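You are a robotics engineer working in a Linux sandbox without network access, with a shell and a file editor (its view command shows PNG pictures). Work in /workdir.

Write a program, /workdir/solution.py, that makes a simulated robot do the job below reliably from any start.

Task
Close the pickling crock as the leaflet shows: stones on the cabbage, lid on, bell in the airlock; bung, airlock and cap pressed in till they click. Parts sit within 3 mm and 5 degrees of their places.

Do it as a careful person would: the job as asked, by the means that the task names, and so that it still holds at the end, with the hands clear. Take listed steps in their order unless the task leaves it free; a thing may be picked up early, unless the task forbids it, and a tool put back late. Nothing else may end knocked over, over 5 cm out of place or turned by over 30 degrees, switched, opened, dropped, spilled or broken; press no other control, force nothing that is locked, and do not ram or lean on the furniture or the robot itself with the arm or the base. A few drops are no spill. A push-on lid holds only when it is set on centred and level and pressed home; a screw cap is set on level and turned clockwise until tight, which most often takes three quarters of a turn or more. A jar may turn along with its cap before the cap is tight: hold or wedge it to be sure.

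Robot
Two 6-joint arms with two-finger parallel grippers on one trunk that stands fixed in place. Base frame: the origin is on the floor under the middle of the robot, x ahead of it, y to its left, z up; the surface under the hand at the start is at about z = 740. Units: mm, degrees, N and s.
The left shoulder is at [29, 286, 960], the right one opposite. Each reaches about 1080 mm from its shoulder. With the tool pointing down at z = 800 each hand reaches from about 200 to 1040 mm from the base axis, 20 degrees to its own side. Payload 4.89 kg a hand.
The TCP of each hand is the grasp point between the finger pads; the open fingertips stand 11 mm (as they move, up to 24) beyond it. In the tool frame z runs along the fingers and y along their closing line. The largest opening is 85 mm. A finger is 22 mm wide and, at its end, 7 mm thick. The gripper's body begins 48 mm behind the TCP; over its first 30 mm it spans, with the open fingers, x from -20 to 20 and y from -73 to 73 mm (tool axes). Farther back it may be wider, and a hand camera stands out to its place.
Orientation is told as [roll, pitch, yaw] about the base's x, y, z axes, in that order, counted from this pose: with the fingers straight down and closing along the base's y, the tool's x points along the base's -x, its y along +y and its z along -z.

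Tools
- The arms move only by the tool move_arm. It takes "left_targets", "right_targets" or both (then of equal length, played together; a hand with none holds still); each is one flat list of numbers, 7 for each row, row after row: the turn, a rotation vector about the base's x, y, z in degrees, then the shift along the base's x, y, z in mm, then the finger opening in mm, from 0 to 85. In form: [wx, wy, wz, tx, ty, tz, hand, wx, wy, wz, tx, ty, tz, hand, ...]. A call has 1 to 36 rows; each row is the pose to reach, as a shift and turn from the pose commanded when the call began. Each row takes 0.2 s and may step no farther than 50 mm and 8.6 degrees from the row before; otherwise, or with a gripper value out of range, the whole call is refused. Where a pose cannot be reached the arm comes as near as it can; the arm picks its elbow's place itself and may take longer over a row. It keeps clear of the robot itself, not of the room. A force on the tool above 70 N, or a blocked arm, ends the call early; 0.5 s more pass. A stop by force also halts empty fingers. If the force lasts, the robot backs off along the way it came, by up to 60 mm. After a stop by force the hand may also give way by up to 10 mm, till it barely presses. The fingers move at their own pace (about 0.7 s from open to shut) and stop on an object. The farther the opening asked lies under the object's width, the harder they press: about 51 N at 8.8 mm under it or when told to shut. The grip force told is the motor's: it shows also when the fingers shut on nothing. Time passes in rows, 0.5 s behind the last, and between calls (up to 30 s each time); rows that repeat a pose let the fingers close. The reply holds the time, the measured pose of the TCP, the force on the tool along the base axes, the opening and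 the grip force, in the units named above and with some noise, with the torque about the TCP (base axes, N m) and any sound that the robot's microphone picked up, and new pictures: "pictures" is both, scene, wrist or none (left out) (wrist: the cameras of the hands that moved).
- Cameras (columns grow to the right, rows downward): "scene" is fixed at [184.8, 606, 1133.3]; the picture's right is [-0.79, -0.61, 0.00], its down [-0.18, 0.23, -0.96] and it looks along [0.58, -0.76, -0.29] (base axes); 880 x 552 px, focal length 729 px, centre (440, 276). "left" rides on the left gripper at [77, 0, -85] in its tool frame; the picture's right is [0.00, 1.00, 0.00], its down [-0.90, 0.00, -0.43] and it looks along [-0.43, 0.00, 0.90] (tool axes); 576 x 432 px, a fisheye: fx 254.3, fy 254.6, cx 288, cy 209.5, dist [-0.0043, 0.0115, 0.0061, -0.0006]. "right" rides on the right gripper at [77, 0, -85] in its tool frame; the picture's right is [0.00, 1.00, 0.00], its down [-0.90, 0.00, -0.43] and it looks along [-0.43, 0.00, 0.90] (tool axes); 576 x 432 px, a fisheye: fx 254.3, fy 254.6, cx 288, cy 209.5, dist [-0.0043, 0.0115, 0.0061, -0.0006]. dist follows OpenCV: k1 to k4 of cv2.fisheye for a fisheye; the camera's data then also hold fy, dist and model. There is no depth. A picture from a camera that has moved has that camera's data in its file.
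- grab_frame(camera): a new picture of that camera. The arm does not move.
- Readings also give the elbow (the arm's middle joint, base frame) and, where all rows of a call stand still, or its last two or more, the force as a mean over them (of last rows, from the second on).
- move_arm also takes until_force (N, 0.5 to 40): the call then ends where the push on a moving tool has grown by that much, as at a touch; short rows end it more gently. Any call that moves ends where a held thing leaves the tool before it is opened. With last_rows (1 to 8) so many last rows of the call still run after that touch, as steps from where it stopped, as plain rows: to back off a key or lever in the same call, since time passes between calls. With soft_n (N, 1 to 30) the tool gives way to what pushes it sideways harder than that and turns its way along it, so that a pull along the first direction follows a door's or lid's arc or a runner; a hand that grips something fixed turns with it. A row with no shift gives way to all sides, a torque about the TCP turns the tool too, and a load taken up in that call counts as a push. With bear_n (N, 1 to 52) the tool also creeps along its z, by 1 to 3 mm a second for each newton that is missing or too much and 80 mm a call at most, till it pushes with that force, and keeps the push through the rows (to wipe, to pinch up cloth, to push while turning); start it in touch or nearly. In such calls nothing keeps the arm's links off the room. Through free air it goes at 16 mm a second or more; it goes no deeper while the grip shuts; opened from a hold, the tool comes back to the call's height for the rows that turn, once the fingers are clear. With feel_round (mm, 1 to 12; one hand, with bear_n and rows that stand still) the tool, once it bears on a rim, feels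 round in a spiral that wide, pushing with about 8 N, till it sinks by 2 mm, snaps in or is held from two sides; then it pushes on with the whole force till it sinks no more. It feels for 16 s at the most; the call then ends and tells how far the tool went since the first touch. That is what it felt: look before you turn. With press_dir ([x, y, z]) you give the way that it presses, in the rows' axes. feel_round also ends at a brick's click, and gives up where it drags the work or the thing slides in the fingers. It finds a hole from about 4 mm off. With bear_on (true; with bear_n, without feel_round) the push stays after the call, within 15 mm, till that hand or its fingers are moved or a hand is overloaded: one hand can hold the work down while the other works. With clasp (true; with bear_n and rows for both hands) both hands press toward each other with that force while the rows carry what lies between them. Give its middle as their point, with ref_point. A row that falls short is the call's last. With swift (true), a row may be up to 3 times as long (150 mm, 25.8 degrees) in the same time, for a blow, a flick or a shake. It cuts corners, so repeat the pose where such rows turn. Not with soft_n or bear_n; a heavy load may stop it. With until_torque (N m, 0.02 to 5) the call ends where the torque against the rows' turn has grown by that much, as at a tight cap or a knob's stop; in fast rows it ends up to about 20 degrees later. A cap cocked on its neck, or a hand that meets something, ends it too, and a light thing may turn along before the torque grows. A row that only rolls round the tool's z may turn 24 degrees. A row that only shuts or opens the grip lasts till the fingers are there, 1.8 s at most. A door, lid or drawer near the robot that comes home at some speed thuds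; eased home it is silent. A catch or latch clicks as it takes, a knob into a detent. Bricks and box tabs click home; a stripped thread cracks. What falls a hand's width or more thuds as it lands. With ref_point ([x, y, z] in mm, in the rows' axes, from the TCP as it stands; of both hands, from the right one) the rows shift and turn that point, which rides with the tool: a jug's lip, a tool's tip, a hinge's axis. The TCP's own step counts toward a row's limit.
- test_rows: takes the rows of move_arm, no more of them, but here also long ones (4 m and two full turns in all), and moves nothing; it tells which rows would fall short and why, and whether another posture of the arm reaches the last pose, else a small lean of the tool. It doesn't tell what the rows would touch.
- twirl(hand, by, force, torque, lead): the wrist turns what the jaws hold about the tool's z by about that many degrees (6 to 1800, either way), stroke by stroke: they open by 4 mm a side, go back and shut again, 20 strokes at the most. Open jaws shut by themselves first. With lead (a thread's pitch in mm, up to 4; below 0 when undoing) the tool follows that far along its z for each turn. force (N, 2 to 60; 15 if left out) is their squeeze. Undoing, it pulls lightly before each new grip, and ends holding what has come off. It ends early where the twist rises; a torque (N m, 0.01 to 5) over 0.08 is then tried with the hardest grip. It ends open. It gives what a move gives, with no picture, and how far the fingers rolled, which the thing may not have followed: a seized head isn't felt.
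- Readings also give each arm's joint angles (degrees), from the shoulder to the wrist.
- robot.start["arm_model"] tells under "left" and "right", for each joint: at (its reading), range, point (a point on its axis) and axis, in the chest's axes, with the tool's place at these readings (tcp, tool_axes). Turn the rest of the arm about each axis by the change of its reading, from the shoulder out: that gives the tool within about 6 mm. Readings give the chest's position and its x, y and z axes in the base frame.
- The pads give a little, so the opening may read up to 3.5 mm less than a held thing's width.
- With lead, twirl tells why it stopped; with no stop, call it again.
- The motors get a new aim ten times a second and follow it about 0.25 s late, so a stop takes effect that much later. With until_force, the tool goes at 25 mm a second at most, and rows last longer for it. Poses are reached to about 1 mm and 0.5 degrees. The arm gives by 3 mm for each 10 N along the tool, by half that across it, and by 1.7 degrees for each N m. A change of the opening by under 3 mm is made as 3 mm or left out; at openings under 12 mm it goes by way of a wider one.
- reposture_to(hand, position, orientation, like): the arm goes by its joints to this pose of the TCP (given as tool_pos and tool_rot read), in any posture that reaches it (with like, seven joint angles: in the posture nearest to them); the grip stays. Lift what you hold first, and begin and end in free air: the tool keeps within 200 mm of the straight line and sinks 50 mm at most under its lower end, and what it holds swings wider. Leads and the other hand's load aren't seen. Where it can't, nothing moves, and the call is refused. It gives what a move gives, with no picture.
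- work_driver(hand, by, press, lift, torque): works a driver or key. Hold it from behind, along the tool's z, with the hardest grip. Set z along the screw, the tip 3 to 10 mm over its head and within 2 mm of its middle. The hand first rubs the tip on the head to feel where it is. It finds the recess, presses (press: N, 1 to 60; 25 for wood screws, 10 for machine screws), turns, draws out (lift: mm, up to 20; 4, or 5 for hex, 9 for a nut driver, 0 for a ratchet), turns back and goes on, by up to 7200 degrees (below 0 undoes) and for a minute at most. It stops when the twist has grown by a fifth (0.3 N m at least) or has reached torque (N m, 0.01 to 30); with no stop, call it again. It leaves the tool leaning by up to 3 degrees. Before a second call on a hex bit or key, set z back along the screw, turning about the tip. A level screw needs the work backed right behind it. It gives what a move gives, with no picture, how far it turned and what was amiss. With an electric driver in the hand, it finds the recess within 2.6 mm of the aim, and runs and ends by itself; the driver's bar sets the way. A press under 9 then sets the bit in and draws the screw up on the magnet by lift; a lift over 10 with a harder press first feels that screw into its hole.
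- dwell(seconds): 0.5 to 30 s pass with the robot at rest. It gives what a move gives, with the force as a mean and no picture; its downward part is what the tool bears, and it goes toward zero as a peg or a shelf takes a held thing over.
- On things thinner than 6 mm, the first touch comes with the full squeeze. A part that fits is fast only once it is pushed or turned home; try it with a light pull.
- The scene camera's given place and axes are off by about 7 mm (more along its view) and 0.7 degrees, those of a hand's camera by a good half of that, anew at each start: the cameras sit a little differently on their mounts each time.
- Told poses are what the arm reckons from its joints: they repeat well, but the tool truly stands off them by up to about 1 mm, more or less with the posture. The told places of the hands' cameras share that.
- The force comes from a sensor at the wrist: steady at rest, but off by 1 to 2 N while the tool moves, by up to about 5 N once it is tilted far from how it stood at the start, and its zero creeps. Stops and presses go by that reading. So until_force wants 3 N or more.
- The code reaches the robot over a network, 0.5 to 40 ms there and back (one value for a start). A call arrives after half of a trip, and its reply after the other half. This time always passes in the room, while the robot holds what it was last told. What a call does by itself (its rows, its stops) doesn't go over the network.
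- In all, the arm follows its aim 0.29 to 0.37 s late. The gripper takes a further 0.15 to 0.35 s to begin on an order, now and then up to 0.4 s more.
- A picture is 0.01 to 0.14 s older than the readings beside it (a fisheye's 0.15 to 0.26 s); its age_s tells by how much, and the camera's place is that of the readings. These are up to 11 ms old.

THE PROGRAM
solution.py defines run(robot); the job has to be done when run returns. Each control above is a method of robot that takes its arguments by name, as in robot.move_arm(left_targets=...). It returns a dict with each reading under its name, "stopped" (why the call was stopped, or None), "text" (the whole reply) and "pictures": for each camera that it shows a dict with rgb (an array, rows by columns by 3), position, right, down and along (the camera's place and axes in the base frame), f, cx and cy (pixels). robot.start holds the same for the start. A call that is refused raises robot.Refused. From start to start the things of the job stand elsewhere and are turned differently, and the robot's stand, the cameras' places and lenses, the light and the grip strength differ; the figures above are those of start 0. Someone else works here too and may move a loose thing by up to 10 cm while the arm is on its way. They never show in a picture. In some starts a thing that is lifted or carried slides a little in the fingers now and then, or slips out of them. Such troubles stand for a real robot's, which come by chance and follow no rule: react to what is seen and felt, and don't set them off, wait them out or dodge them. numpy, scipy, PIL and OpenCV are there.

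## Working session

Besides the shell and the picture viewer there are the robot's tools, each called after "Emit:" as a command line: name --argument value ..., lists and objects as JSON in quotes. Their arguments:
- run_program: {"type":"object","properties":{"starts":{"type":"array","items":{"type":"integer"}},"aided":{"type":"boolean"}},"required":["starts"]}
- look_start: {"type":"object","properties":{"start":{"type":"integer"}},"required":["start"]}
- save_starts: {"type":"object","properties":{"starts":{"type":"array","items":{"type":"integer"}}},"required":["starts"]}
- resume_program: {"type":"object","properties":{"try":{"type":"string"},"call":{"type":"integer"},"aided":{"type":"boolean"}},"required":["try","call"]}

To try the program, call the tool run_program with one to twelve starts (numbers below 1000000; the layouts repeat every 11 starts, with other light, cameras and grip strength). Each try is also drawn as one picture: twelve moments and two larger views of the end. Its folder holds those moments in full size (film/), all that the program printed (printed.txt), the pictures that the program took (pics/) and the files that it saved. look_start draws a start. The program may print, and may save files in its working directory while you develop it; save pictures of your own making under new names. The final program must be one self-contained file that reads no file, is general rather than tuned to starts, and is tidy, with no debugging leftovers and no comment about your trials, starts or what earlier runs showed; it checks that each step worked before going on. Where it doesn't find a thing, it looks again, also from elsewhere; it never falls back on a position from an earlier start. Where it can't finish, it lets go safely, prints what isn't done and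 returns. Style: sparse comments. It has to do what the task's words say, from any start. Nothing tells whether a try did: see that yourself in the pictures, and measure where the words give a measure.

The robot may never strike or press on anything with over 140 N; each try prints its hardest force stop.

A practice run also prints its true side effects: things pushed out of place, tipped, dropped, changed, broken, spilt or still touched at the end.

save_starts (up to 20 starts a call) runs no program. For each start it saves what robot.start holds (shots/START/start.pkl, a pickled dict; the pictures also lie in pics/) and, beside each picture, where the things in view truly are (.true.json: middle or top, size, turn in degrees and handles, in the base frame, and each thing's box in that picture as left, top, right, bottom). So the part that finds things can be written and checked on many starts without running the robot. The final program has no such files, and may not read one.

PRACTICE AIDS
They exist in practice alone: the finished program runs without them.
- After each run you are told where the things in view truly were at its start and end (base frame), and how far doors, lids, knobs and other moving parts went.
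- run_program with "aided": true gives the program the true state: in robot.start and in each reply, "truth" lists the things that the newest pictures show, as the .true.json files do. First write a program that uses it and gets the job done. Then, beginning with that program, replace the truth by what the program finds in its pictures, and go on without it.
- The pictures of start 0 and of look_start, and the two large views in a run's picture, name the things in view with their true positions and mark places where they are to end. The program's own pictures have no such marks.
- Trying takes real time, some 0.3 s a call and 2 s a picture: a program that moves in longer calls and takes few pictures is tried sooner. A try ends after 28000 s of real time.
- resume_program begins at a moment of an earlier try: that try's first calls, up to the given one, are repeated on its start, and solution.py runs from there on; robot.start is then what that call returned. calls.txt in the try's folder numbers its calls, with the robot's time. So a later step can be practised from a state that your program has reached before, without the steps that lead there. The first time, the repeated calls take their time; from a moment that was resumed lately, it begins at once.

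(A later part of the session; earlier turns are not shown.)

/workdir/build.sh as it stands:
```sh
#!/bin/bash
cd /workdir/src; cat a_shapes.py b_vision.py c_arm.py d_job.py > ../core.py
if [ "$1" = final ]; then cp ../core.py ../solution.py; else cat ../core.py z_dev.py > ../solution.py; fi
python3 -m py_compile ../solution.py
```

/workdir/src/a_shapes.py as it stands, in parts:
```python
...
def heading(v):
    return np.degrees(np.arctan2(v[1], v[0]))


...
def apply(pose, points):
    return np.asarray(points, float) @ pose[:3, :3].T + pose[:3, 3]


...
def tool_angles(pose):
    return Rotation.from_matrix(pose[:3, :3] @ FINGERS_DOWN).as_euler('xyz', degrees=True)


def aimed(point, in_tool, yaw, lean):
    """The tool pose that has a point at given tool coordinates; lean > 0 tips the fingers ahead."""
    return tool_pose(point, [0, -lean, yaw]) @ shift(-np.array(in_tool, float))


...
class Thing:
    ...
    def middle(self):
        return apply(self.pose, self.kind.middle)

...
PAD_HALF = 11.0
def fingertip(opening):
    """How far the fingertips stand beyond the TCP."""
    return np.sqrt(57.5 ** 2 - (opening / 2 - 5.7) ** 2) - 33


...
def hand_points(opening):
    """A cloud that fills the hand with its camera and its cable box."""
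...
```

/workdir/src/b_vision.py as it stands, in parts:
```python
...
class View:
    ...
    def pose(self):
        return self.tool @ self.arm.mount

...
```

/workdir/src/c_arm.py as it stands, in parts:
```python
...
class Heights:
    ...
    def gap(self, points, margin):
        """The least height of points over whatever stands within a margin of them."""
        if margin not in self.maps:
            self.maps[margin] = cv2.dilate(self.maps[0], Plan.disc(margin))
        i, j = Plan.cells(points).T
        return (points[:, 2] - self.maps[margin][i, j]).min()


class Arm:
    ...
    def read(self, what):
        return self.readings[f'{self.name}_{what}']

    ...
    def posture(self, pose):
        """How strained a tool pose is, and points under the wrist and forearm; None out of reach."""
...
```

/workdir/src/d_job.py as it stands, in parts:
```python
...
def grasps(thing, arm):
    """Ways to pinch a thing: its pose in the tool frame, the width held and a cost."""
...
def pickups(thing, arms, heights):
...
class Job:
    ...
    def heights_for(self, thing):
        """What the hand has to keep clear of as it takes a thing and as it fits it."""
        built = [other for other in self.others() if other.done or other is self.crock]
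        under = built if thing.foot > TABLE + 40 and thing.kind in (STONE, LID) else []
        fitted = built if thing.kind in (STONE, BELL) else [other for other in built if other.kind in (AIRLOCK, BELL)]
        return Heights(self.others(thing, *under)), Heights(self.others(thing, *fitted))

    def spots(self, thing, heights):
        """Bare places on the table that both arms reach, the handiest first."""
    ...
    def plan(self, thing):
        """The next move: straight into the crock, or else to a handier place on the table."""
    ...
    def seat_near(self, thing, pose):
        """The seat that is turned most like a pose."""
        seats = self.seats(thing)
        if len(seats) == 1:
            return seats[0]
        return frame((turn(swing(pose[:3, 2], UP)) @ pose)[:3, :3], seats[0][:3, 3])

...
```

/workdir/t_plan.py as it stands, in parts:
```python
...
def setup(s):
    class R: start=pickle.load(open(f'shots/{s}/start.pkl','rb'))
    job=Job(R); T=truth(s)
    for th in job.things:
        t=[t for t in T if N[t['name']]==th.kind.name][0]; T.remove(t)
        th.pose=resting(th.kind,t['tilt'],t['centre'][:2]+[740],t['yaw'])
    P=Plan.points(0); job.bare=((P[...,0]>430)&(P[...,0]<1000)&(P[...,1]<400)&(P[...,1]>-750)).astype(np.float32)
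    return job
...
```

```bash
cd /workdir && cat src/c_arm.py src/z_dev.py t_plan.py
```

```text
# ---------------------------------------------------------------- moving

class Heights:
    """How high the things stand over each cell, grown by margins."""

    def __init__(self, things):
        self.maps = {0: np.full(Plan.SHAPE, TABLE, np.float32)}
        for part in sorted((part for thing in things for part in thing.parts), key=lambda p: p[:, 2].max()):
            cells = Plan.cells(part)[:, ::-1].astype(np.int32)
            cv2.fillConvexPoly(self.maps[0], cv2.convexHull(cells), float(part[:, 2].max()))

    def gap(self, points, margin):
        """The least height of points over whatever stands within a margin of them."""
        if margin not in self.maps:
            self.maps[margin] = cv2.dilate(self.maps[0], Plan.disc(margin))
        i, j = Plan.cells(points).T
        return (points[:, 2] - self.maps[margin][i, j]).min()


class Arm:
    def __init__(self, robot, name, readings):
        self.robot, self.name, self.readings = robot, name, readings
        self.mount, self.balance = CAMERA_MOUNT, np.ones(3, np.float32)
        self.grip = self.opening
        self.load = self.hold = None
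        self.heard = ''
        model = readings['arm_model'][name]
        joints = np.array(model['point']) + readings['chest position']
        across, ahead = np.array(model['axis'][1]), np.array(model['axis'][5])
        self.base = joints[0]
        self.length = sum(norm(np.cross(joints[b] - joints[a], across)) for a, b in ((1, 3), (3, 4)))
        self.offset = (joints[5] - joints[0]) @ across
        self.wrist = abs((joints[6] - joints[5]) @ ahead)
        self.stem = (np.array(model['tcp']) - model['point'][5]) @ np.array(model['tool_axes'][2])
        self.side = np.sign(self.base[1])
        self.home = tool_pose([self.base[0] + 430, self.base[1] + 60 * self.side, TABLE + 320], [0, 0, 0])

    def read(self, what):
        return self.readings[f'{self.name}_{what}']

    @property
    def tool(self):
        return tool_pose(self.read('tool_pos'), self.read('tool_rot'))

    @property
    def opening(self):
        return float(self.read('opening'))

    @property
    def force(self):
        return np.array(self.read('contact_force'))

    def bearing(self, point):
        return heading(point[:2] - self.base[:2])

    def posture(self, pose):
        """How strained a tool pose is, and points under the wrist and forearm; None out of reach."""
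        along = pose[:3, 2]
        wrist = pose[:3, 3] - self.stem * along
        out = wrist - self.base
        if norm(out[:2]) < 260:
            return None
        azimuth = np.arctan2(out[1], out[0]) - np.arcsin(self.offset / norm(out[:2]))
        across = np.array([-np.sin(azimuth), np.cos(azimuth), 0])
        ahead = unit(np.cross(along, across))
        knuckle = wrist - self.wrist * ahead
        forearm = knuckle - self.offset * across
        slack = self.length - norm(forearm - self.base)
        roll = abs(np.degrees(np.arctan2(-pose[:3, 1] @ ahead, -pose[:3, 0] @ ahead)))
        if not 8 < slack < 520 or roll > 165 or abs(along @ across) > 0.88:
            return None
        strain = max(0, 45 - slack) / 15 + (roll / 90) ** 2 + 2 * (along @ across) ** 2
        links = np.array([wrist, knuckle, (knuckle + forearm) / 2, forearm])
        return strain, (links[:, None] + np.vstack([ring(62, -30, 10), ring(30, -62, 6)])).reshape(-1, 3)

    def in_reach(self, pose):
        """The pose, drawn toward the middle of the arm's range as far as needed."""
        inward = unit((self.base - pose[:3, 3]) * [1, 1, 0])
        if norm((self.base - pose[:3, 3])[:2]) < 550:
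            inward = -inward
        for distance in range(0, 300, 8):
            if self.posture(shift(distance * inward) @ pose):
                return shift(distance * inward) @ pose
        return pose

    def body(self, pose, cloud):
        posture = self.posture(pose)
        return np.vstack([apply(pose, cloud), posture[1]]) if posture else apply(pose, cloud)

    def command(self, rows, **options):
        rows = [float(x) for row in rows for x in (*row, self.grip)]
        self.readings = self.robot.move_arm(**{f'{self.name}_targets': rows}, **options)
        self.heard += str(self.readings.get('heard') or '')
        if self.load:
            self.load.pose = self.tool @ self.hold
        return self.readings['stopped']

    def follow(self, poses, **options):
        """Moves through poses that lie a row apart, and tells why it stopped, if it did."""
        while poses:
            start, rows = self.tool, []
            for pose in poses[:34]:
                rotation = turn_between(start, pose)
                if norm(rotation) > 150:
                    break
                rows.append(np.r_[rotation, (pose - start)[:3, 3]])
            poses = poses[len(rows):]
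            stopped = self.command(rows + rows[-1:], **options)
            if stopped:
                return stopped
        return None

    def straight(self, goal, step=20.0, **options):
        start = self.tool
        way, rotation = (goal - start)[:3, 3], turn_between(start, goal)
        count = int(max(norm(way) / step, norm(rotation) / 6)) + 1
        return self.follow([shift(way * s) @ turn(rotation * s, start[:3, 3]) @ start
                            for s in np.arange(1, count + 1) / count], **options)

    def nudge(self, way):
        return self.command([np.r_[0, 0, 0, way]] * 3)

        self.grip = float(np.clip(opening, 0, 85))
        self.command([np.zeros(6)] * 3)

    def travel(self, goal, heights):
        """Goes to a pose over everything on the way; a load stays low where it can."""
        cloud = hand_points(max(self.opening, self.grip))
        if self.load:
            cloud = np.vstack([cloud, apply(self.hold, self.load.kind.points)])
        ends = []
        for pose in (self.tool, goal):
            angles, bearing = tool_angles(pose), self.bearing(pose[:3, 3]) + 10 * self.side
            ends.append(np.r_[pose[:3, 3], angles[:2], bearing + wrap(angles[2] - bearing)])
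        span = ends[1] - ends[0]
        count = int(max(norm(span[:2]) / 20, norm(span[3:]) / 6)) + 2
        way = np.linspace(ends[0], ends[1], count)
        clear, level = (18, 30) if self.load else (25, 75)
        for spot in way:
            for _ in range(2):
                body = self.body(tool_pose(spot[:3], spot[3:]), cloud)
                need = spot[2] + max(clear - heights.gap(body, 35), TABLE + level - body[:, 2].min())
                spot[2] = need if self.load else max(need, spot[2])
                spot[:3] = self.in_reach(tool_pose(spot[:3], spot[3:]))[:3, 3]
        apart = abs(np.arange(count)[:, None] - np.arange(count)) * max(norm(span[:2]) / count, 5)
        way[:, 2] = (np.r_[ends[0][2], way[1:-1, 2], ends[1][2]].clip(way[:, 2]) - 1.5 * apart).max(1)
        way = np.vstack([ends[0], way, ends[1]])
        steps = np.diff(way, axis=0)
        pace = np.maximum(norm(steps[:, :3], axis=1) / (32 if self.load else 44), norm(steps[:, 3:], axis=1) / 6.5)
        run = np.r_[0, np.cumsum(pace + 1e-6)]
        speeds = np.ones(int(np.ceil(run[-1])) + 1)
        speeds[[0, -1]] = 0.5
        marks = np.cumsum(speeds) / speeds.sum() * run[-1]
        rows = np.array([np.interp(marks, run, column) for column in way.T]).T
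        return self.follow([tool_pose(row[:3], row[3:]) for row in rows])

    def lower(self, depth, force, aside=(0, 0), slow=7.0):
        """Goes down till a touch, slowly over the last part; tells whether it touched."""
        fast = max(depth - slow, 0)
        marks = np.r_[np.linspace(0, fast, int(np.ceil(fast / 3.5)) + 1)[1:], np.arange(fast + 1, depth + 1, 1.0)]
        start = self.tool
        return self.follow([shift([*aside, -z]) @ start for z in marks], until_force=force)

    def look(self):
        return View(self, self.robot.grab_frame(camera=self.name)['pictures'][self.name])



# ---- development shim
import pickle as _pk, time as _time, traceback as _tb, sys as _sys
_NAMES = {'crock': 'pickling crock', 'stone': 'pickling stone', 'lid': 'oak lid', 'bung': 'bored bung', 'airlock': 'airlock', 'bell': 'float bell', 'cap': 'airlock cap', 'holder': 'airlock holder'}
_S = {'truth': [], 'clock': 0, 'n': 0, 'tr': {}}
def _say(*a): print('%3d %5.1f' % (_S['n'], _S['clock']), *a)
class _Rec:
    def __init__(s, robot):
        s.r = robot; s.start = robot.start; s.Refused = robot.Refused; s.log = []
    def __getattr__(s, name):
        def call(**kw):
            r = getattr(s.r, name)(**kw); _S['n'] += 1
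            s.log.append((name, kw, {k: ({c: dict(p, rgb=cv2.imencode('.png', np.asarray(p['rgb']))[1]) for c, p in v.items()} if k == 'pictures' else v) for k, v in r.items()}))
            _S['clock'] = r.get('clock', _S['clock'])
            if name == 'grab_frame': _S['truth'] = r.get('truth') or []
            if name == 'move_arm':
                odd = [l for l in r['text'].split('\n') if not l.startswith(('clock', 'left_', 'right_', 'chest', 'left j', 'right j', 'stopped'))]
                st = r['stopped']
                if odd or (st and 'as was asked' not in st): _say('   !!', (st or '')[:200], [o[:160] for o in odd])
            return r
        return call
def _err(thing):
    if thing.pose is None: return 'none'
    T = [t for t in _S['truth'] if t['name'] == _NAMES[thing.kind.name]]
    s = '%s %s t%.1f' % (thing.kind.name, thing.middle.round(1).tolist(), thing.tilt)
    if T:
        t = min(T, key=lambda t: norm(thing.middle - t['centre']))
        s += ' err %s T%s' % ((thing.middle - t['centre']).round(1).tolist(), t['tilt'])
        if thing.kind is STONE: s += ' dyaw %.1f' % wrap(heading(thing.pose[:3, 0]) - t['yaw'])
    return s
def _trace(owner, name, fmt):
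    f = getattr(owner, name)
    def g(*a, **k):
        t = _time.process_time(); r = f(*a, **k)
        m = fmt(r, *a, **k)
        if m: _say(name, m, '(%.1fs)' % (_time.process_time() - t) if _time.process_time() - t > 1.5 else '')
        return r
    setattr(owner, name, staticmethod(g) if isinstance(vars(owner).get(name), staticmethod) else g)
_me = _sys.modules.get(__name__)
_fit = fit
def fit(*a, **k):
    r = _fit(*a, **k); _S.setdefault('q', []).append(round(float(r[1]), 2)); return r
def _q(n=1): return 'q%s' % _S.get('q', [])[-n:]
def _mv(m): return '%s %s cost %.1f open %.0f place %s %s' % (m.arm.name, 'final' if m.final else 'RELAY', m.cost, m.opening, (m.goal @ inv(m.hold))[:3, 3].round().tolist(), tool_angles(m.goal @ inv(m.hold)).round().tolist())
_trace(Job, 'plan', lambda r, s, t: '%s pick %s %s' % (t.kind.name, tool_angles(t.pose @ inv(r.hold)).round().tolist(), _mv(r)))
_trace(Job, 'identify', lambda r, s, t, v, fallen=False: '%s %s' % (r, _err(t)))
_trace(Job, 'refresh', lambda r, s, t, *a, **k: '%s %s %s' % (r, _err(t), _q()))
_trace(Job, 'calibrate', lambda r, s, arm, v: '%s %s %s' % (arm.name, (arm.mount - CAMERA_MOUNT)[:3, 3].round(1), turn_between(CAMERA_MOUNT, arm.mount).round(2)))
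_trace(Job, 'check_hold', lambda r, s, arm, v: '%s %s w%.1f' % (_err(arm.load), _q(2), arm.opening))
_trace(Job, 'pick', lambda r, s, t, m: 'w%.1f f%.0f F%s' % (m.arm.opening, m.arm.read('finger_force'), m.arm.force))
_trace(Job, 'inspect', lambda r, s, t, arm: '%s %s %s' % (r, _err(t), _q()))
_trace(Job, 'press', lambda r, arm, most: '%s F%s z%.1f' % (r, arm.force, arm.tool[2, 3]))
_trace(Arm, 'lower', lambda r, arm, *a, **k: '%s F%s foot-seat %s' % (bool(r), arm.force, '%.1f' % (arm.load.pose[2, 3] - TABLE - arm.load.kind.seat) if arm.load else ''))
_run = run
def run(robot):
    rec = _Rec(robot)
    try: _run(rec)
    except Exception: _tb.print_exc(file=_sys.stdout)
    finally:
        if not getattr(robot, 'replay', False): _pk.dump((robot.start, rec.log), open('rec.pkl', 'wb'))
from solution import *
import solution as S, pickle, json, time, sys
N={v:k for k,v in S._NAMES.items()}
def truth(s):
    out={}
    for k in range(s%11,80,11):
        for c in ['scene','left','right']:
            for t in json.load(open(f'shots/{k}/pics/000_{c}.true.json'))['things']: 
                if not any(u['name']==t['name'] and norm(np.array(u['centre'])-t['centre'])<10 for u in out.values()): out[len(out)]=t
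    return list(out.values())
def setup(s):
    class R: start=pickle.load(open(f'shots/{s}/start.pkl','rb'))
    job=Job(R); T=truth(s)
    for th in job.things:
        t=[t for t in T if N[t['name']]==th.kind.name][0]; T.remove(t)
        th.pose=resting(th.kind,t['tilt'],t['centre'][:2]+[740],t['yaw'])
    P=Plan.points(0); job.bare=((P[...,0]>430)&(P[...,0]<1000)&(P[...,1]<400)&(P[...,1]>-750)).astype(np.float32)
    return job
if __name__=='__main__':
  for s in range(11):
    job=setup(s); print('start',s)
    for th in job.steps:
        for k in range(3):
            m=job.plan(th); th.pose=m.goal
            if m.final: th.pose=job.seat_near(th,m.goal); th.done=True; break
```

```bash
cd /workdir && cat src/d_job.py
```

```text
# ---------------------------------------------------------------- choosing grasps

@dataclass
class Move:
    """An arm takes a thing, holding it at a pose in the tool frame, and brings it to a goal."""
    cost: float
    arm: Arm
    hold: np.ndarray
    opening: float
    goal: np.ndarray = None
    final: bool = True


def grasps(thing, arm):
    """Ways to pinch a thing: its pose in the tool frame, the width held and a cost."""
    kind, axis = thing.kind, thing.pose[:3, 2]
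    if thing.tilt < 45 or thing.tilt > 135:
        upright = thing.tilt < 45
        point = apply(thing.pose, kind.pinch)
        level = turn(swing(axis, UP if upright else -UP), point) @ thing.pose
        depth = kind.pinch[2] - kind.floor if upright else kind.height - kind.pinch[2]
        leans = (0, 8, 16, 24, 32) if kind is not AIRLOCK else (0, 15, 30)
        if kind.round:
            ways = [(arm.bearing(point) + yaw, kind.width, 0) for yaw in range(-150, 151, 15)]
        else:
            along = heading(level[:3, 0])
            ways = [(along + yaw, 38 if yaw % 180 else kind.width, 3 * (yaw % 180 > 0)) for yaw in (0, 90, 180, 270)]
    else:
        point = apply(thing.pose, [0, 0, 52 if kind is AIRLOCK else 0.6 * kind.height])
        level = turn(swing(axis, unit(axis * [1, 1, 0])), point) @ thing.pose
        depth, leans = kind.lying, (-55, -48, -40, -30, -15, 0, 15, 30, 38)
        ways = [(heading(axis) + yaw, kind.width, 0) for yaw in (0, 180)]
    for yaw, width, cost in ways:
        for lean in leans:
            aside = np.clip(lean / 5, -4, 4)
            sin, cos = abs(np.sin(np.radians(lean))), np.cos(np.radians(lean))
            past = min((depth - 1.8 - (PAD_HALF - abs(aside)) * sin) / cos, 14)
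            tool = aimed(point, [aside, 0, fingertip(width) - past], yaw, lean)
            yield inv(tool) @ level, width, cost + (lean / 22) ** 2 * (thing.tilt < 45)


def stance_cost(arm, tool, cloud, heights, rise):
    """The cost of a hand's pose for reach and for room; None where it can't be taken."""
    low, high = arm.posture(tool), arm.posture(raised(tool, rise))
    if not low or not high:
        return None
    body = np.vstack([apply(tool, cloud), low[1]])
    if heights.gap(body, 3) < 0.5 or low[1][:, 2].min() < TABLE + 25:
        return None
    return max(low[0], high[0]) + 4 * (heights.gap(body, 10) < 0.5) + 1.5 * (heights.gap(body, 22) < 0.5)


def hover_rise(thing, tool, opening):
    """How far over its grasp the hand stands to look, the fingertips clear of the thing."""
    return thing.top + 14 - apply(tool, hand_points(opening))[:, 2].min()


def pickups(thing, arms, heights):
    moves = []
    for arm in arms:
        for hold, width, cost in grasps(thing, arm):
            tool = thing.pose @ inv(hold)
            for play, extra in ((22, 0), (11, 1.5)):
                stance = stance_cost(arm, tool, hand_points(width + play), heights, 50)
                if stance is not None:
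                    moves.append(Move(cost + extra + stance, arm, hold, width + play))
                    break
    return sorted(moves, key=lambda move: move.cost)


def cheapest(picks, goals, heights, rise):
    """The cheapest pairing of a pickup with a goal; goals are (pose, cost)."""
    best = None
    for pick in picks:
        if best and pick.cost >= best.cost:
            break
        cloud = hand_points(pick.opening)
        for goal, extra in goals:
            tool = goal @ inv(pick.hold)
            if tool[2, 2] > -0.5:
                continue
            stance = stance_cost(pick.arm, tool, cloud, heights, rise)
            if stance is None:
                continue
            cost = pick.cost + extra + stance + 2 * (1 + tool[2, 2]) + 3 * (tool[2, 0] > 0.3) * (extra == 0)
            if not best or cost < best.cost:
                best = Move(cost, pick.arm, pick.hold, pick.opening, goal)
    return best


# ---------------------------------------------------------------- the job

class Job:
    def __init__(self, robot):
        self.arms = [Arm(robot, name, robot.start) for name in ('left', 'right')]
        self.crock, self.holder, self.lid = Thing(CROCK), Thing(HOLDER), Thing(LID)
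        self.stones = [Thing(STONE), Thing(STONE)]
        self.steps = self.stones + [self.lid] + [Thing(kind) for kind in (BUNG, AIRLOCK, BELL, CAP)]
        self.things = [self.crock, self.lid] + self.stones + [self.holder] + self.steps[3:]
        self.table = np.ones(Plan.SHAPE, np.float32)
        self.bare = np.zeros(Plan.SHAPE, np.float32)

    def others(self, *left_out):
        return [thing for thing in self.things if thing.pose is not None and thing not in left_out]

    def go(self, arm, goal, *ignored):
        for other in self.arms:
            if other is not arm and norm((other.tool - other.home)[:3, 3]) > 30 and self.in_the_way(other, goal):
                self.go(other, other.home)
        if arm.travel(goal, Heights(self.others(arm.load, *ignored))):
            raise Retry('the way was cut short: ' + str(arm.readings['stopped']))

    @staticmethod
    def in_the_way(arm, goal):
        return (arm.tool[1, 3] - goal[1, 3]) * arm.side < 620

    # ------------------------------------------------------------ finding

    def overview(self, nearer=False):
        """Pictures of the whole table from both hands."""
        spots = [(640, 130, 15), (560, -160, 15), (760, -30, 22)]
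        if nearer:
            spots = [(x, y, 10) for y, xs in ((230, (540, 780)), (-20, (800, 560)), (-290, (560, 780))) for x in xs]
        views = []
        for arm in self.arms:
            for x, y, lean in spots:
                place = [arm.base[0] + x - 40, arm.base[1] + (y - 110 * (arm.side > 0)) * arm.side, TABLE + 330]
                self.go(arm, arm.in_reach(tool_pose(place, [0, -lean, 0])))
                views.append(arm.look())
            if arm is self.arms[0]:
                self.go(arm, arm.home)
        return views

    def map_table(self, views):
        """Keeps which cells are bare table, and which belong to the table at all."""
        self.bare = evidence(None, views, TABLE)
        grey = cv2.morphologyEx((self.bare > 0.5).astype(np.uint8), cv2.MORPH_OPEN, Plan.disc(40))
        outline = max(cv2.findContours(grey, cv2.RETR_EXTERNAL, cv2.CHAIN_APPROX_SIMPLE)[0], key=cv2.contourArea)
        self.table = cv2.fillConvexPoly(np.zeros(Plan.SHAPE, np.float32), cv2.convexHull(outline), 1)

    def rests(self, thing, fallen):
        """Where and how a thing can rest: tilt, level and the cells allowed."""
        kind, free = thing.kind, self.table.copy()
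        for other in self.others(thing):
            if other.foot < TABLE + 10:
                for part in other.parts:
                    cv2.fillConvexPoly(free, cv2.convexHull(Plan.cells(part)[:, ::-1].astype(np.int32)), 0)
        tilts = [90] if kind is AIRLOCK else [0]
        if fallen and kind not in (CROCK, HOLDER):
            tilts = [0, 180] + [90] * (kind.lying > 0)
        rests = [(tilt, 0, free) for tilt in tilts if (kind, tilt) != (AIRLOCK, 0)]

        def around(other, radius):
            return norm(Plan.points(0)[..., :2] - other.middle[:2], axis=-1) < radius
        if kind is AIRLOCK and self.holder.pose is not None:
            rests.append((0, HOLDER.height - 22, around(self.holder, 12)))
        if fallen and kind in (STONE, LID):
            rests.append((0, kind.seat, around(self.crock, 60)))
        elif fallen and kind.seat:
            rests += [(tilt, LID_TOP, around(self.crock, 88)) for tilt in tilts]
            rests.append((0, kind.seat, around(self.crock, 10)))
        return rests

    def identify(self, thing, views, fallen=False):
        found, _ = search(thing.kind, views, self.rests(thing, fallen), self.others(thing))
        if found:
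            thing.pose = found.pose
        return found is not None

    def survey(self):
        views = self.overview()
        for arm in self.arms:
            colour = table_colour([view for view in views if view.arm is arm])
            arm.balance = (colour.mean() / colour).astype(np.float32)
        self.map_table(views)
        for thing in self.things[:5]:
            self.identify(thing, views)
        for arm in reversed(self.arms):
            self.calibrate(arm, [view for view in views if view.arm is arm])
        for thing in self.things:
            thing.pose = None
        for thing in self.things:
            self.identify(thing, views)
        for thing in self.things:
            if thing.pose is None and thing is not self.holder:
                self.relocate(thing)

    def calibrate(self, arm, wide_views):
        """Looks at one thing from several sides to learn where the camera sits."""
        marks = [thing for thing in self.others() if thing.kind in (LID, STONE, HOLDER)]
        marks.sort(key=lambda thing: norm((thing.middle - arm.base)[:2]) - 120 * (thing.kind is LID))
        for mark in marks[:3]:
            views = []
            for yaw, lean, distance in ((-60, 0, 130), (0, 28, 130), (60, 0, 130), (0, 0, 210)):
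                pose = aimed(mark.middle, [10, 0, distance], arm.bearing(mark.middle) + yaw, lean)
                pose = arm.in_reach(raised(pose, max(0, 25 - Heights(self.others()).gap(arm.body(pose, hand_points(85)), 35))))
                self.go(arm, pose)
                views.append(arm.look())
            arm.mount = CAMERA_MOUNT
            near = [Thing(thing.kind, thing.pose) for thing in marks if norm(thing.middle - mark.middle) < 450]
            calibrate(arm, views + wide_views, near)
            closest = min(near, key=lambda thing: norm(thing.middle - mark.middle))
            if min(agreement(closest, [view]) for view in views) > 0.6:
                return
        raise GiveUp(f'the {arm.name} camera could not be calibrated')

    def relocate(self, thing):
        """Finds a thing again: near where it was, then all over the table."""
        if thing.pose is not None:
            place = np.r_[thing.middle[:2], TABLE + 30]
            arm = min(self.arms, key=lambda arm: norm((arm.tool[:3, 3] - place)[:2]))
            views = []
            for yaw, lean in ((-30, 0), (30, 12)):
                arm.grip = 85.0
                self.go(arm, arm.in_reach(aimed(place, [25, 0, 270], arm.bearing(place) + yaw, lean)))
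                views.append(arm.look())
            if self.identify(thing, views, fallen=True):
                return
        for nearer in (False, True):
            if self.identify(thing, self.overview(nearer), fallen=True):
                return
        raise GiveUp(f'the {thing.kind.name} was not found')

    def refresh(self, thing, view, reach=10.0, blockers=()):
        """Measures a resting thing anew; False if it isn't where it was."""
        fitted, agree = fit(thing, [view], sliding(thing), reach, blockers=blockers)
        if agree > 0.5:
            thing.pose = fitted.pose
        return agree > 0.5

    def base(self):
        return self.lid if self.lid.done else self.crock

    def refresh_base(self, view):
        """Measures the crock, by its lid once that is on; what is built on it goes along."""
        base = self.base()
        before = base.pose[:3, 3].copy()
        if not self.refresh(base, view, blockers=[view.arm.load] if view.arm.load else ()):
            return False
        self.carry_along(base, before)
        return True

    def carry_along(self, base, before):
        moved = shift(base.pose[:3, 3] - before)
        for thing in self.others(base):
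            if thing.done or thing is self.crock:
                thing.pose = moved @ thing.pose

    # ------------------------------------------------------------ planning

    def seats(self, thing):
        """The poses that a thing may have in the closed crock."""
        place = shift(np.r_[self.base().pose[:2, 3], TABLE + thing.kind.seat])
        first = [stone for stone in self.stones if stone.done]
        if thing.kind is STONE and first:
            return [place @ spin(heading(first[0].pose[:3, 0]) + 180)]
        return [place @ spin(yaw) for yaw in range(0, 360, 15)]

    def heights_for(self, thing):
        """What the hand has to keep clear of as it takes a thing and as it fits it."""
        built = [other for other in self.others() if other.done or other is self.crock]
        under = built if thing.foot > TABLE + 40 and thing.kind in (STONE, LID) else []
        fitted = built if thing.kind in (STONE, BELL) else [other for other in built if other.kind in (AIRLOCK, BELL)]
        return Heights(self.others(thing, *under)), Heights(self.others(thing, *fitted))

    def spots(self, thing, heights):
        """Bare places on the table that both arms reach, the handiest first."""
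        room = (self.bare > 0.6) & (heights.maps[0] <= TABLE) & (self.table > 0)
        room = cv2.morphologyEx(room.astype(np.uint8), cv2.MORPH_CLOSE, Plan.disc(5))
        room = cv2.distanceTransform(room, cv2.DIST_L2, 3)[2::4, 2::4] * Plan.CELL - thing.kind.radius
        places = Plan.points(TABLE, 4)
        far = np.max([norm((places - arm.base)[..., :2], axis=-1) for arm in self.arms], 0)
        worth = np.minimum(room, 110) - 0.6 * np.maximum(far - 700, 0) - 0.05 * norm(places - thing.middle, axis=-1)
        worth[(room < 25) | (far > 880)] = -np.inf
        spots = []
        while len(spots) < 3 and np.isfinite(worth.max()):
            spots.append(places[np.unravel_index(worth.argmax(), worth.shape)])
            worth[norm(places - spots[-1], axis=-1) < 90] = -np.inf
        return spots

    def plan(self, thing):
        """The next move: straight into the crock, or else to a handier place on the table."""
        kind = thing.kind
        around, over = self.heights_for(thing)
        seats = [(seat, 0) for seat in self.seats(thing)]
        if kind is BELL:
            seats = [(raised(seat, 18), 0) for seat, _ in seats]
        rise = kind.entry - (seats[0][0][2, 3] - TABLE) + 22
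        picks = pickups(thing, self.arms, around)
        direct = cheapest(picks, seats, over, rise) if kind is not BELL or thing.tilt < 45 else None
        if direct and direct.cost < 6:
            return direct
        tilt = 90 if kind is AIRLOCK and thing.tilt > 45 else 0
        stops = []
        for spot in self.spots(thing, around):
            onward = None
            for yaw in range(0, 360, 30):
                stop = Thing(kind, resting(kind, tilt, spot, yaw))
                if not (onward and kind.round and tilt == 0):
                    onward = cheapest(pickups(stop, self.arms, around), seats, over, rise)
                if onward:
                    stops.append((stop.pose, onward.cost + 3))
        relay = cheapest(picks, stops, around, 50)
        if relay and (not direct or relay.cost < direct.cost):
            relay.final = False
            return relay
        if not direct:
            raise GiveUp(f'no way to take the {kind.name} as it lies')
        return direct

    # ------------------------------------------------------------ handling

    def pick(self, thing, move):
        arm, kind = move.arm, thing.kind
        arm.grip = move.opening

        def grasp():
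            return thing.pose @ inv(move.hold)
        rise = hover_rise(thing, grasp(), move.opening)
        self.go(arm, raised(grasp(), rise))
        if not self.refresh(thing, arm.look(), 14):
            raise Retry(f'the {kind.name} is not where it was')
        if norm((grasp() - arm.tool)[:2, 3]) > 2.5 or norm(turn_between(arm.tool, grasp())) > 2:
            arm.straight(raised(grasp(), rise))
        if arm.straight(grasp(), 4.5, until_force=6):
            raise Retry(f'the fingers met something on the way to the {kind.name}')
        if not self.refresh(thing, arm.look()):
            raise Retry(f'the {kind.name} is not between the fingers')
        if norm((grasp() - arm.tool)[:3, 3]) > 1.2 or norm(turn_between(arm.tool, grasp())) > 1.5:
            arm.straight(grasp(), 3, until_force=6)
        arm.set_grip(0)
        if arm.opening < 6:
            raise Retry(f'the fingers missed the {kind.name}')
        hold = inv(arm.tool) @ thing.pose
        hold[1, 3] = move.hold[1, 3]
        hold[:3, :3] = (turn(turn_between(move.hold, hold) * [0, 1, 0]) @ move.hold)[:3, :3]
        arm.load, arm.hold = thing, hold

    def check_hold(self, arm, view):
        """Measures how the load sits in the fingers."""
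        thing, axes = arm.load, arm.tool[:3, :3]
        centre = apply(arm.tool, [0, 0, fingertip(arm.opening) - 6])
        steady, agree = fit(thing, [view], [1.5, 0.3, 0.25, 0.15, 0.25, 0.15], 6, axes, centre)
        slid, slid_agree = fit(thing, [view], [8, 0.5, 8, 0.5, 6, 0.5], 16, axes, centre)
        if arm.opening < 6 or max(agree, slid_agree) < 0.4:
            raise Retry(f'the {thing.kind.name} is not in the fingers')
        moved = norm(slid.middle - steady.middle) > 2.5 or norm(turn_between(slid.pose, steady.pose)) > 3
        thing.pose = slid.pose if moved and slid_agree > agree + 0.03 else steady.pose
        arm.hold = inv(arm.tool) @ thing.pose

    def let_go(self, arm, play=14):
        arm.set_grip((arm.load.kind.width if arm.opening < 6 else arm.opening) + play)
        arm.load = None

    def set_down(self, thing, move):
        arm = move.arm
        self.go(arm, raised(move.goal, 25) @ inv(arm.hold))
        self.check_hold(arm, arm.look())
        arm.straight(raised(move.goal, 9) @ inv(arm.hold), 8)
        arm.lower(16, 3.5, slow=11)
        self.let_go(arm)
        arm.straight(raised(arm.tool, hover_rise(thing, arm.tool, arm.opening)))
        thing.pose = raised(thing.pose, TABLE - thing.foot)
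        if not self.refresh(thing, arm.look(), 14):
            raise Retry(f'the {thing.kind.name} did not stay where it was put')

    def seat_near(self, thing, pose):
        """The seat that is turned most like a pose."""
        seats = self.seats(thing)
        if len(seats) == 1:
            return seats[0]
        return frame((turn(swing(pose[:3, 2], UP)) @ pose)[:3, :3], seats[0][:3, 3])

    def fit_in(self, thing, move):
        """Brings the load over its seat, lowers it in and lets go."""
        arm, kind = move.arm, thing.kind
        hover = kind.entry - kind.seat + 7

        def above(height):
            return raised(self.seat_near(thing, move.goal), height) @ inv(arm.hold)
        if kind is LID:
            self.look_past_lid(arm, above(hover + 15))
        self.go(arm, above(hover))
        for aside in ((0, 0), (1.3, 0), (-1.3, 0), (0, 1.3), (0, -1.3), (2.6, 0), (-2.6, 0)):
            for _ in range(3):
                view = arm.look()
                self.check_hold(arm, view)
                if kind is not LID and not self.refresh_base(view):
                    raise Retry('the crock is not where it was')
                goal = shift((spin(tool_angles(arm.tool)[2]) @ [*aside, 0, 0])[:3]) @ above(hover)
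                error = (goal @ arm.hold - thing.pose)[:2, 3]
                if norm(error) < 1.5 and norm(turn_between(arm.tool, goal)) < 1:
                    break
                arm.straight(goal, 8)
                error = (goal @ arm.hold - thing.pose)[:2, 3]
            if self.lower_in(arm, thing, error):
                return
            arm.straight(above(hover), 8)
        raise Retry(f'the {kind.name} does not go in')

    def look_past_lid(self, arm, over):
        """The lid hides what is under it, so the crock is measured from its side."""
        sides = [over @ shift([0, side, 0]) for side in (-190, 190)]
        sides.sort(key=lambda pose: norm((pose - arm.tool)[:3, 3]) + 500 * (arm.posture(pose) is None))
        for pose in sides:
            self.go(arm, arm.in_reach(pose))
            view = arm.look()
            self.check_hold(arm, view)
            if self.refresh_base(view):
                return
        raise Retry('the crock is not where it was')

    def lower_in(self, arm, thing, aside):
        """Lowers the load onto its seat; False where it stands on the rim."""
        kind = thing.kind
        depth = thing.pose[2, 3] - TABLE - kind.seat
        if kind is BELL:
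            depth = apply(arm.tool, hand_points(arm.opening))[:, 2].min() - TABLE - kind.entry - 2
            if arm.lower(depth, 3, aside, slow=3) and thing.pose[2, 3] > TABLE + kind.seat + 26:
                return False
            self.let_go(arm, 6)
            return True
        arm.lower(depth + 4, 4, aside, slow=min(depth + 4, 10))
        if arm.opening < 6:
            raise Retry(f'the {kind.name} slipped out')
        if thing.pose[2, 3] - TABLE - kind.seat > 4.5:
            return False
        if kind.clicks:
            thing.done = self.press(arm, 32)
        self.let_go(arm)
        return True

    @staticmethod
    def press(arm, most):
        """Pushes down in steps, giving way sideways, till a click or a force; then eases off."""
        arm.heard = ''
        arm.nudge([0, 0, 0])
        rest, start = arm.force, arm.tool[2, 3]
        clicked, pushed = False, np.zeros(3)
        while not clicked and (arm.force - rest)[2] < most and start - arm.tool[2, 3] < 6 and pushed[2] > -45:
            step = np.r_[np.clip(0.15 * (arm.force - rest)[:2], -0.6, 0.6), -3.0]
            pushed += step
            stopped = arm.nudge(step)
            clicked = 'snap' in arm.heard or 'click' in arm.heard
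            if stopped:
                break
        for _ in range(4):
            if (arm.force - rest)[2] < 3:
                break
            arm.nudge([0, 0, 0.5 * (arm.force - rest)[2]])
        return clicked

    def push_home(self, thing):
        """Presses a part in from above with the fingertips."""
        opening = {BUNG: 13, AIRLOCK: 27, CAP: 24}[thing.kind]
        top = np.r_[self.base().pose[:2, 3], TABLE + thing.kind.seat + thing.kind.height + 12]
        options = []
        for arm in self.arms:
            for lean in (0, 12, 24, 36):
                tool = aimed(top, [PAD_HALF * (lean > 0), 0, fingertip(opening)], arm.bearing(top), lean)
                if arm.posture(raised(tool, 20)):
                    options.append((arm.posture(tool)[0] + lean / 12, arm, tool))
        _, arm, tool = min(options, key=lambda option: option[0])
        arm.grip = opening
        self.go(arm, tool)
        if not arm.lower(17, 4, slow=12):
            raise Retry(f'the {thing.kind.name} is not on its seat')
        clicked = self.press(arm, 52)
        arm.straight(raised(arm.tool, 25))
        return clicked

    def inspect(self, thing, arm):
        """Looks whether a thing sits in its place; it keeps the pose in which it was seen."""
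        kind = thing.kind
        seat = self.seat_near(thing, thing.pose)
        top = apply(seat, [0, 0, max(kind.height, kind.entry - kind.seat)])
        arm.grip = 85.0 if kind not in (STONE, AIRLOCK) else arm.grip
        arm.straight(raised(arm.tool, max(top[2] + 14 - apply(arm.tool, hand_points(arm.opening))[:, 2].min(), 0)))
        arm.grip = 85.0
        lean = -tool_angles(arm.tool)[1]
        arm.straight(arm.in_reach(aimed(top, [35 * (kind is BELL), 0, 75], tool_angles(arm.tool)[2], lean)), 35)
        view = arm.look()
        if kind is not LID:
            self.refresh_base(view)
        seat = self.seat_near(thing, thing.pose)
        seen, agree = fit(Thing(kind, seat), [view], [10, 10, 0.5, 0.5, 0.5, 10 * (not kind.round)], 8)
        thing.pose = seen.pose
        off, askew = norm((seen.pose - seat)[:2, 3]), norm(turn_between(seat, seen.pose))
        return agree > 0.45 and off < 2.2 and askew < 3

    def recover(self, thing):
        """Frees the hands after a step went wrong and finds the thing again."""
        for arm in self.arms:
            if arm.load and arm.opening > 6:
                self.put_back(arm)
            if arm.load or arm.grip == 0:
                arm.load = None
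                arm.set_grip(thing.kind.width + 22)
        self.relocate(thing)

    def put_back(self, arm):
        """Sets the load down on a bare part of the table."""
        thing = arm.load
        heights = Heights(self.others(thing))
        tilt = 90 if thing.kind is AIRLOCK else 0
        stops = [(resting(thing.kind, tilt, spot, yaw), 1) for spot in self.spots(thing, heights) for yaw in range(0, 360, 30)]
        move = cheapest([Move(0, arm, arm.hold, arm.opening + 14)], stops, heights, 50)
        try:
            if move:
                self.set_down(thing, move)
        except Retry:
            pass

    def install(self, thing):
        for _ in range(8):
            try:
                move = self.plan(thing)
                self.pick(thing, move)
                if not move.final:
                    self.set_down(thing, move)
                    continue
                self.fit_in(thing, move)
                clicked, thing.done = thing.done, False
                if not self.inspect(thing, move.arm) and not clicked:
                    raise Retry(f'the {thing.kind.name} is not in its place')
                if thing.kind.clicks and not clicked and not self.push_home(thing):
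                    raise Retry(f'the {thing.kind.name} did not click')
                thing.done = True
                return
            except Retry as trouble:
                print(f'Trying again: {trouble}.')
                self.recover(thing)
        raise GiveUp(f'the {thing.kind.name} could not be fitted')

    def work(self):
        self.survey()
        for thing in self.steps:
            self.install(thing)

    def withdraw(self):
        for arm in self.arms:
            if arm.load:
                self.put_back(arm)
            arm.load = None
            arm.travel(arm.home, Heights(self.others()))


def run(robot):
    job = Job(robot)
    try:
        job.work()
    except (GiveUp, Retry, robot.Refused) as reason:
        print(f'Stopped: {reason}.')
    job.withdraw()
    left = [thing.kind.name for thing in job.steps if not thing.done]
    print('Not done: ' + ', '.join(left) + '.' if left else 'The crock is closed.')
```

```bash
cd /workdir && cat > t3.py <<'E'
from t_plan import *
job=setup(3)
for th in job.things: print(th.kind.name, th.middle.round(), heading(th.pose[:3,2]) if th.tilt>45 else '')
for th in job.steps[:4]:
    for k in range(3):
        m=job.plan(th); th.pose=m.goal
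        if m.final: th.pose=job.seat_near(th,m.goal); th.done=True; break
th=job.steps[4]
around,over=job.heights_for(th)
picks=pickups(th,job.arms,around)
for p in picks: print(p.arm.name,round(p.cost,1),p.opening,tool_angles(th.pose@inv(p.hold)).round())
print(job.spots(th,around))
for arm in job.arms[:1]:
  for hold,w,c in grasps(th,arm):
    tool=th.pose@inv(hold); po=arm.posture(tool)
    print(tool_angles(tool).round(), po and round(po[0],1), po and round(around.gap(np.vstack([apply(tool,hand_points(w+11)),po[1]]),3),1), po and po[1][:,2].min().round())
E
python3 t3.py
```

```text
crock [ 878. -140.  796.] 
lid [ 873. -377.  759.] 
stone [582. -25. 757.] 
stone [815.  50. 757.] 
holder [840. 250. 754.] 
bung [ 717. -322.  752.] 
airlock [857. 175. 758.] 1.0
bell [ 689. -234.  766.] 
cap [ 978. -563.  746.] 
  0   0.0 plan stone pick [0.0, 0.0, -58.0] right final cost 0.9 open 36 place [878.0, -172.0, 851.0] [0.0, 0.0, -0.0] 
  0   0.0 plan stone pick [0.0, -8.0, 16.0] right final cost 0.2 open 36 place [877.0, -108.0, 853.0] [-0.0, -8.0, -0.0] 
  0   0.0 plan lid pick [0.0, -8.0, -12.0] right final cost 0.2 open 68 place [878.0, -140.0, 891.0] [-0.0, -8.0, 11.0] 
  0   0.0 plan bung pick [0.0, -8.0, -7.0] right final cost 0.2 open 56 place [877.0, -140.0, 911.0] [0.0, -8.0, 10.0] 
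[array([613.75,   3.75, 740.  ]), array([563.75,  83.75, 740.  ]), array([563.75, -76.25, 740.  ])]
[ 0. 55.  1.] None None None
[-0. 48.  1.] None None None
[ 0. 40.  1.] None None None
[-0. 30.  1.] None None None
[ 0. 15.  1.] 1.8 -10.7 939.0
[0. 0. 1.] 0.0 -8.6 947.0
[  0. -15.   1.] 0.0 -10.7 914.0
[  0. -30.   1.] 0.0 -12.3 866.0
[ -0. -38.   1.] 0.0 -13.2 835.0
[   0.   55. -179.] None None None
[   0.   48. -179.] None None None
[   0.   40. -179.] None None None
[   0.   30. -179.] None None None
[   0.   15. -179.] None None None
[   0.    0. -179.] None None None
[   0.  -15. -179.] None None None
[   0.  -30. -179.] None None None
[   0.  -38. -179.] None None None
```

Emit:
look_start --start 3

```text
clock: 0.0
left_tool_pos: [601.4, 186.4, 1035.8]
left_tool_rot: [0.1, 0.0, -0.3]
left_contact_force: [0.0, 0.0, 0.0]
left_ft_torque: [0.0, 0.0, 0.0]
left_opening: 85.1
left_finger_force: 0.0
left_joint angles: [10.2, 12.8, 0.0, 91.4, 104.2, 90.1, 9.9]
left_elbow: [152.0, 396.0, 1374.0]
right_tool_pos: [556.8, -228.4, 1106.2]
right_tool_rot: [0.0, 0.0, 0.0]
right_contact_force: [0.0, 0.0, 0.0]
right_ft_torque: [0.0, 0.0, 0.0]
right_opening: 85.1
right_finger_force: 0.0
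right_joint angles: [6.5, 3.4, 0.0, 91.9, 95.3, 90.0, 6.5]
right_elbow: [84.2, -409.9, 1384.2]
chest position: [-0.0, 0.1, 960.0]
chest axes: [[1.0, 0.0, 0.0], [0.0, 1.0, 0.0], [0.0, 0.0, 1.0]]
pictures: runs/008_start3/pics/000_scene.png, runs/008_start3/pics/000_right.png, runs/008_start3/pics/000_left.png
```

View /workdir/runs/008_start3/pics/000_scene.png

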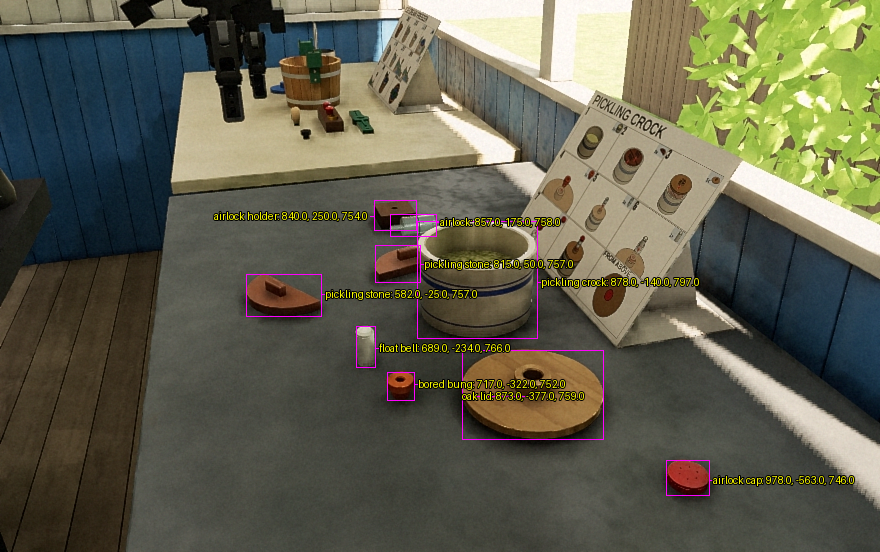

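View /workdir/runs/008_start3/pics/000_left.png

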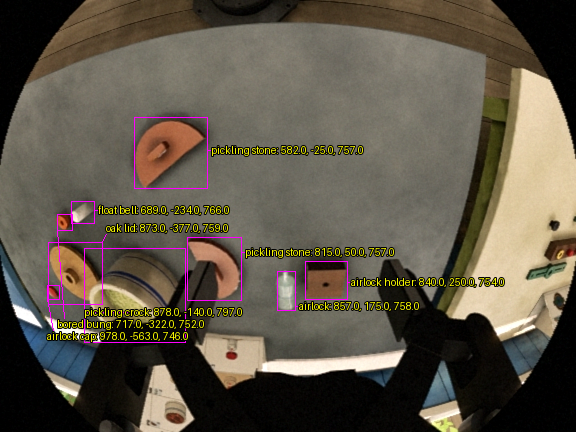

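```bash
cd /workdir && python3 - <<'E'
import re
p='src/d_job.py'; s=open(p).read()
s=s.replace("""            past = min((depth - 1.8 - (PAD_HALF - abs(aside)) * sin) / cos, 14)
            tool = aimed(point, [aside, 0, fingertip(width) - past], yaw, lean)
            yield inv(tool) @ level, width, cost + (lean / 22) ** 2 * (thing.tilt < 45)
""","""            deepest = min((depth - 1.8 - (PAD_HALF - abs(aside)) * sin) / cos, 14)
            for past, extra in ((deepest, 0), (5.5, 2))[:1 + (deepest > 10)]:
                tool = aimed(point, [aside, 0, fingertip(width) - past], yaw, lean)
                yield inv(tool) @ level, width, cost + extra + (lean / 22) ** 2 * (thing.tilt < 45)
""")
s=s.replace("for play, extra in ((22, 0), (11, 1.5)):","for play, extra in ((22, 0), (12, 1.5), (7, 4)):")
open(p,'w').write(s)
E
./build.sh && time python3 t_plan.py
```

```text
start 0
  0   0.0 plan stone pick [0.0, 0.0, 52.0] right final cost 0.2 open 36 place [815.0, -141.0, 851.0] [0.0, 0.0, 15.0] 
  0   0.0 plan stone pick [0.0, 0.0, -64.0] right final cost 2.7 open 36 place [831.0, -203.0, 851.0] [0.0, 0.0, 15.0] 
  0   0.0 plan lid pick [0.0, 0.0, -14.0] right final cost 0.0 open 68 place [823.0, -172.0, 890.0] [0.0, 0.0, 14.0] 
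  0   0.0 plan bung pick [0.0, 0.0, -31.0] right final cost 0.0 open 56 place [823.0, -172.0, 910.0] [0.0, 0.0, 8.0] 
  0   0.0 plan airlock pick [0.0, 55.0, 84.0] left final cost 1.8 open 58 place [816.0, -168.0, 931.0] [-0.0, -35.0, -30.0] 
  0   0.0 plan bell pick [0.0, 0.0, -25.0] right final cost 0.0 open 46 place [823.0, -172.0, 982.0] [0.0, 0.0, 15.0] 
  0   0.0 plan cap pick [0.0, 0.0, -16.0] right final cost 0.0 open 65 place [823.0, -172.0, 974.0] [0.0, 0.0, 3.0] 
start 1
  0   0.0 plan stone pick [0.0, 0.0, 100.0] right final cost 0.5 open 36 place [529.0, -55.0, 851.0] [0.0, 0.0, 30.0] 
  0   0.0 plan stone pick [0.0, -8.0, -13.0] right final cost 0.3 open 36 place [560.0, -111.0, 853.0] [-0.0, -8.0, 30.0] 
  0   0.0 plan lid pick [0.0, 0.0, -5.0] right final cost 0.0 open 68 place [545.0, -83.0, 890.0] [0.0, 0.0, 15.0] 
  0   0.0 plan bung pick [0.0, 0.0, -6.0] right final cost 0.0 open 56 place [545.0, -83.0, 910.0] [0.0, 0.0, 27.0] 
  0   0.0 plan airlock pick [0.0, 0.0, 97.0] left RELAY cost 8.0 open 58 place [572.0, 129.0, 776.0] [0.0, 0.0, -30.0] (2.2s)
  0   0.0 plan airlock pick [0.0, 55.0, -30.0] left final cost 0.4 open 58 place [538.0, -79.0, 931.0] [0.0, -35.0, -30.0] 
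  0   0.0 plan bell pick [-0.0, -8.0, 5.0] right final cost 0.2 open 46 place [544.0, -84.0, 984.0] [-0.0, -8.0, 29.0] 
  0   0.0 plan cap pick [0.0, -8.0, -17.0] right final cost 0.2 open 65 place [544.0, -83.0, 975.0] [-0.0, -8.0, 24.0] 
start 2
  0   0.0 plan stone pick [-0.0, -16.0, -0.0] left final cost 0.8 open 36 place [789.0, -145.0, 853.0] [0.0, -16.0, -60.0] 
  0   0.0 plan stone pick [-0.0, -24.0, -86.0] left final cost 3.0 open 36 place [844.0, -111.0, 854.0] [0.0, -24.0, -60.0] 
  0   0.0 plan lid pick [0.0, 0.0, -14.0] right final cost 0.0 open 68 place [818.0, -131.0, 890.0] [0.0, 0.0, 16.0] 
  0   0.0 plan bung pick [0.0, 0.0, -5.0] right final cost 0.0 open 56 place [818.0, -131.0, 910.0] [0.0, 0.0, 16.0] 
  0   0.0 plan airlock pick [0.0, 0.0, -90.0] left RELAY cost 4.2 open 58 place [574.0, 84.0, 767.0] [0.0, 0.0, 0.0] (2.4s)
  0   0.0 plan airlock pick [0.0, 55.0, 0.0] left final cost 0.5 open 58 place [811.0, -127.0, 931.0] [-0.0, -35.0, -30.0] 
  0   0.0 plan bell pick [0.0, 0.0, 3.0] right final cost 0.0 open 46 place [818.0, -131.0, 982.0] [0.0, 0.0, 5.0] 
  0   0.0 plan cap pick [0.0, 0.0, 16.0] right final cost 0.0 open 65 place [818.0, -131.0, 974.0] [0.0, 0.0, 5.0] 
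start 3
  0   0.0 plan stone pick [0.0, 0.0, -58.0] right final cost 0.9 open 36 place [878.0, -172.0, 851.0] [0.0, 0.0, -0.0] 
  0   0.0 plan stone pick [0.0, -8.0, 16.0] right final cost 0.2 open 36 place [877.0, -108.0, 853.0] [-0.0, -8.0, -0.0] 
  0   0.0 plan lid pick [0.0, -8.0, -12.0] right final cost 0.2 open 68 place [878.0, -140.0, 891.0] [-0.0, -8.0, 11.0] 
  0   0.0 plan bung pick [0.0, -8.0, -7.0] right final cost 0.2 open 56 place [877.0, -140.0, 911.0] [0.0, -8.0, 10.0] Traceback (most recent call last):
  File "/workdir/t_plan.py", line 24, in <module>
    m=job.plan(th); th.pose=m.goal
  File "/workdir/solution.py", line 1319, in g
    t = _time.process_time(); r = f(*a, **k)
                                  ~^^^^^^^^^
  File "/workdir/solution.py", line 1036, in plan
    raise GiveUp(f'no way to take the {kind.name} as it lies')
solution.GiveUp: no way to take the airlock as it lies

real	0m8.934s
user	0m9.046s
sys	0m0.076s
```

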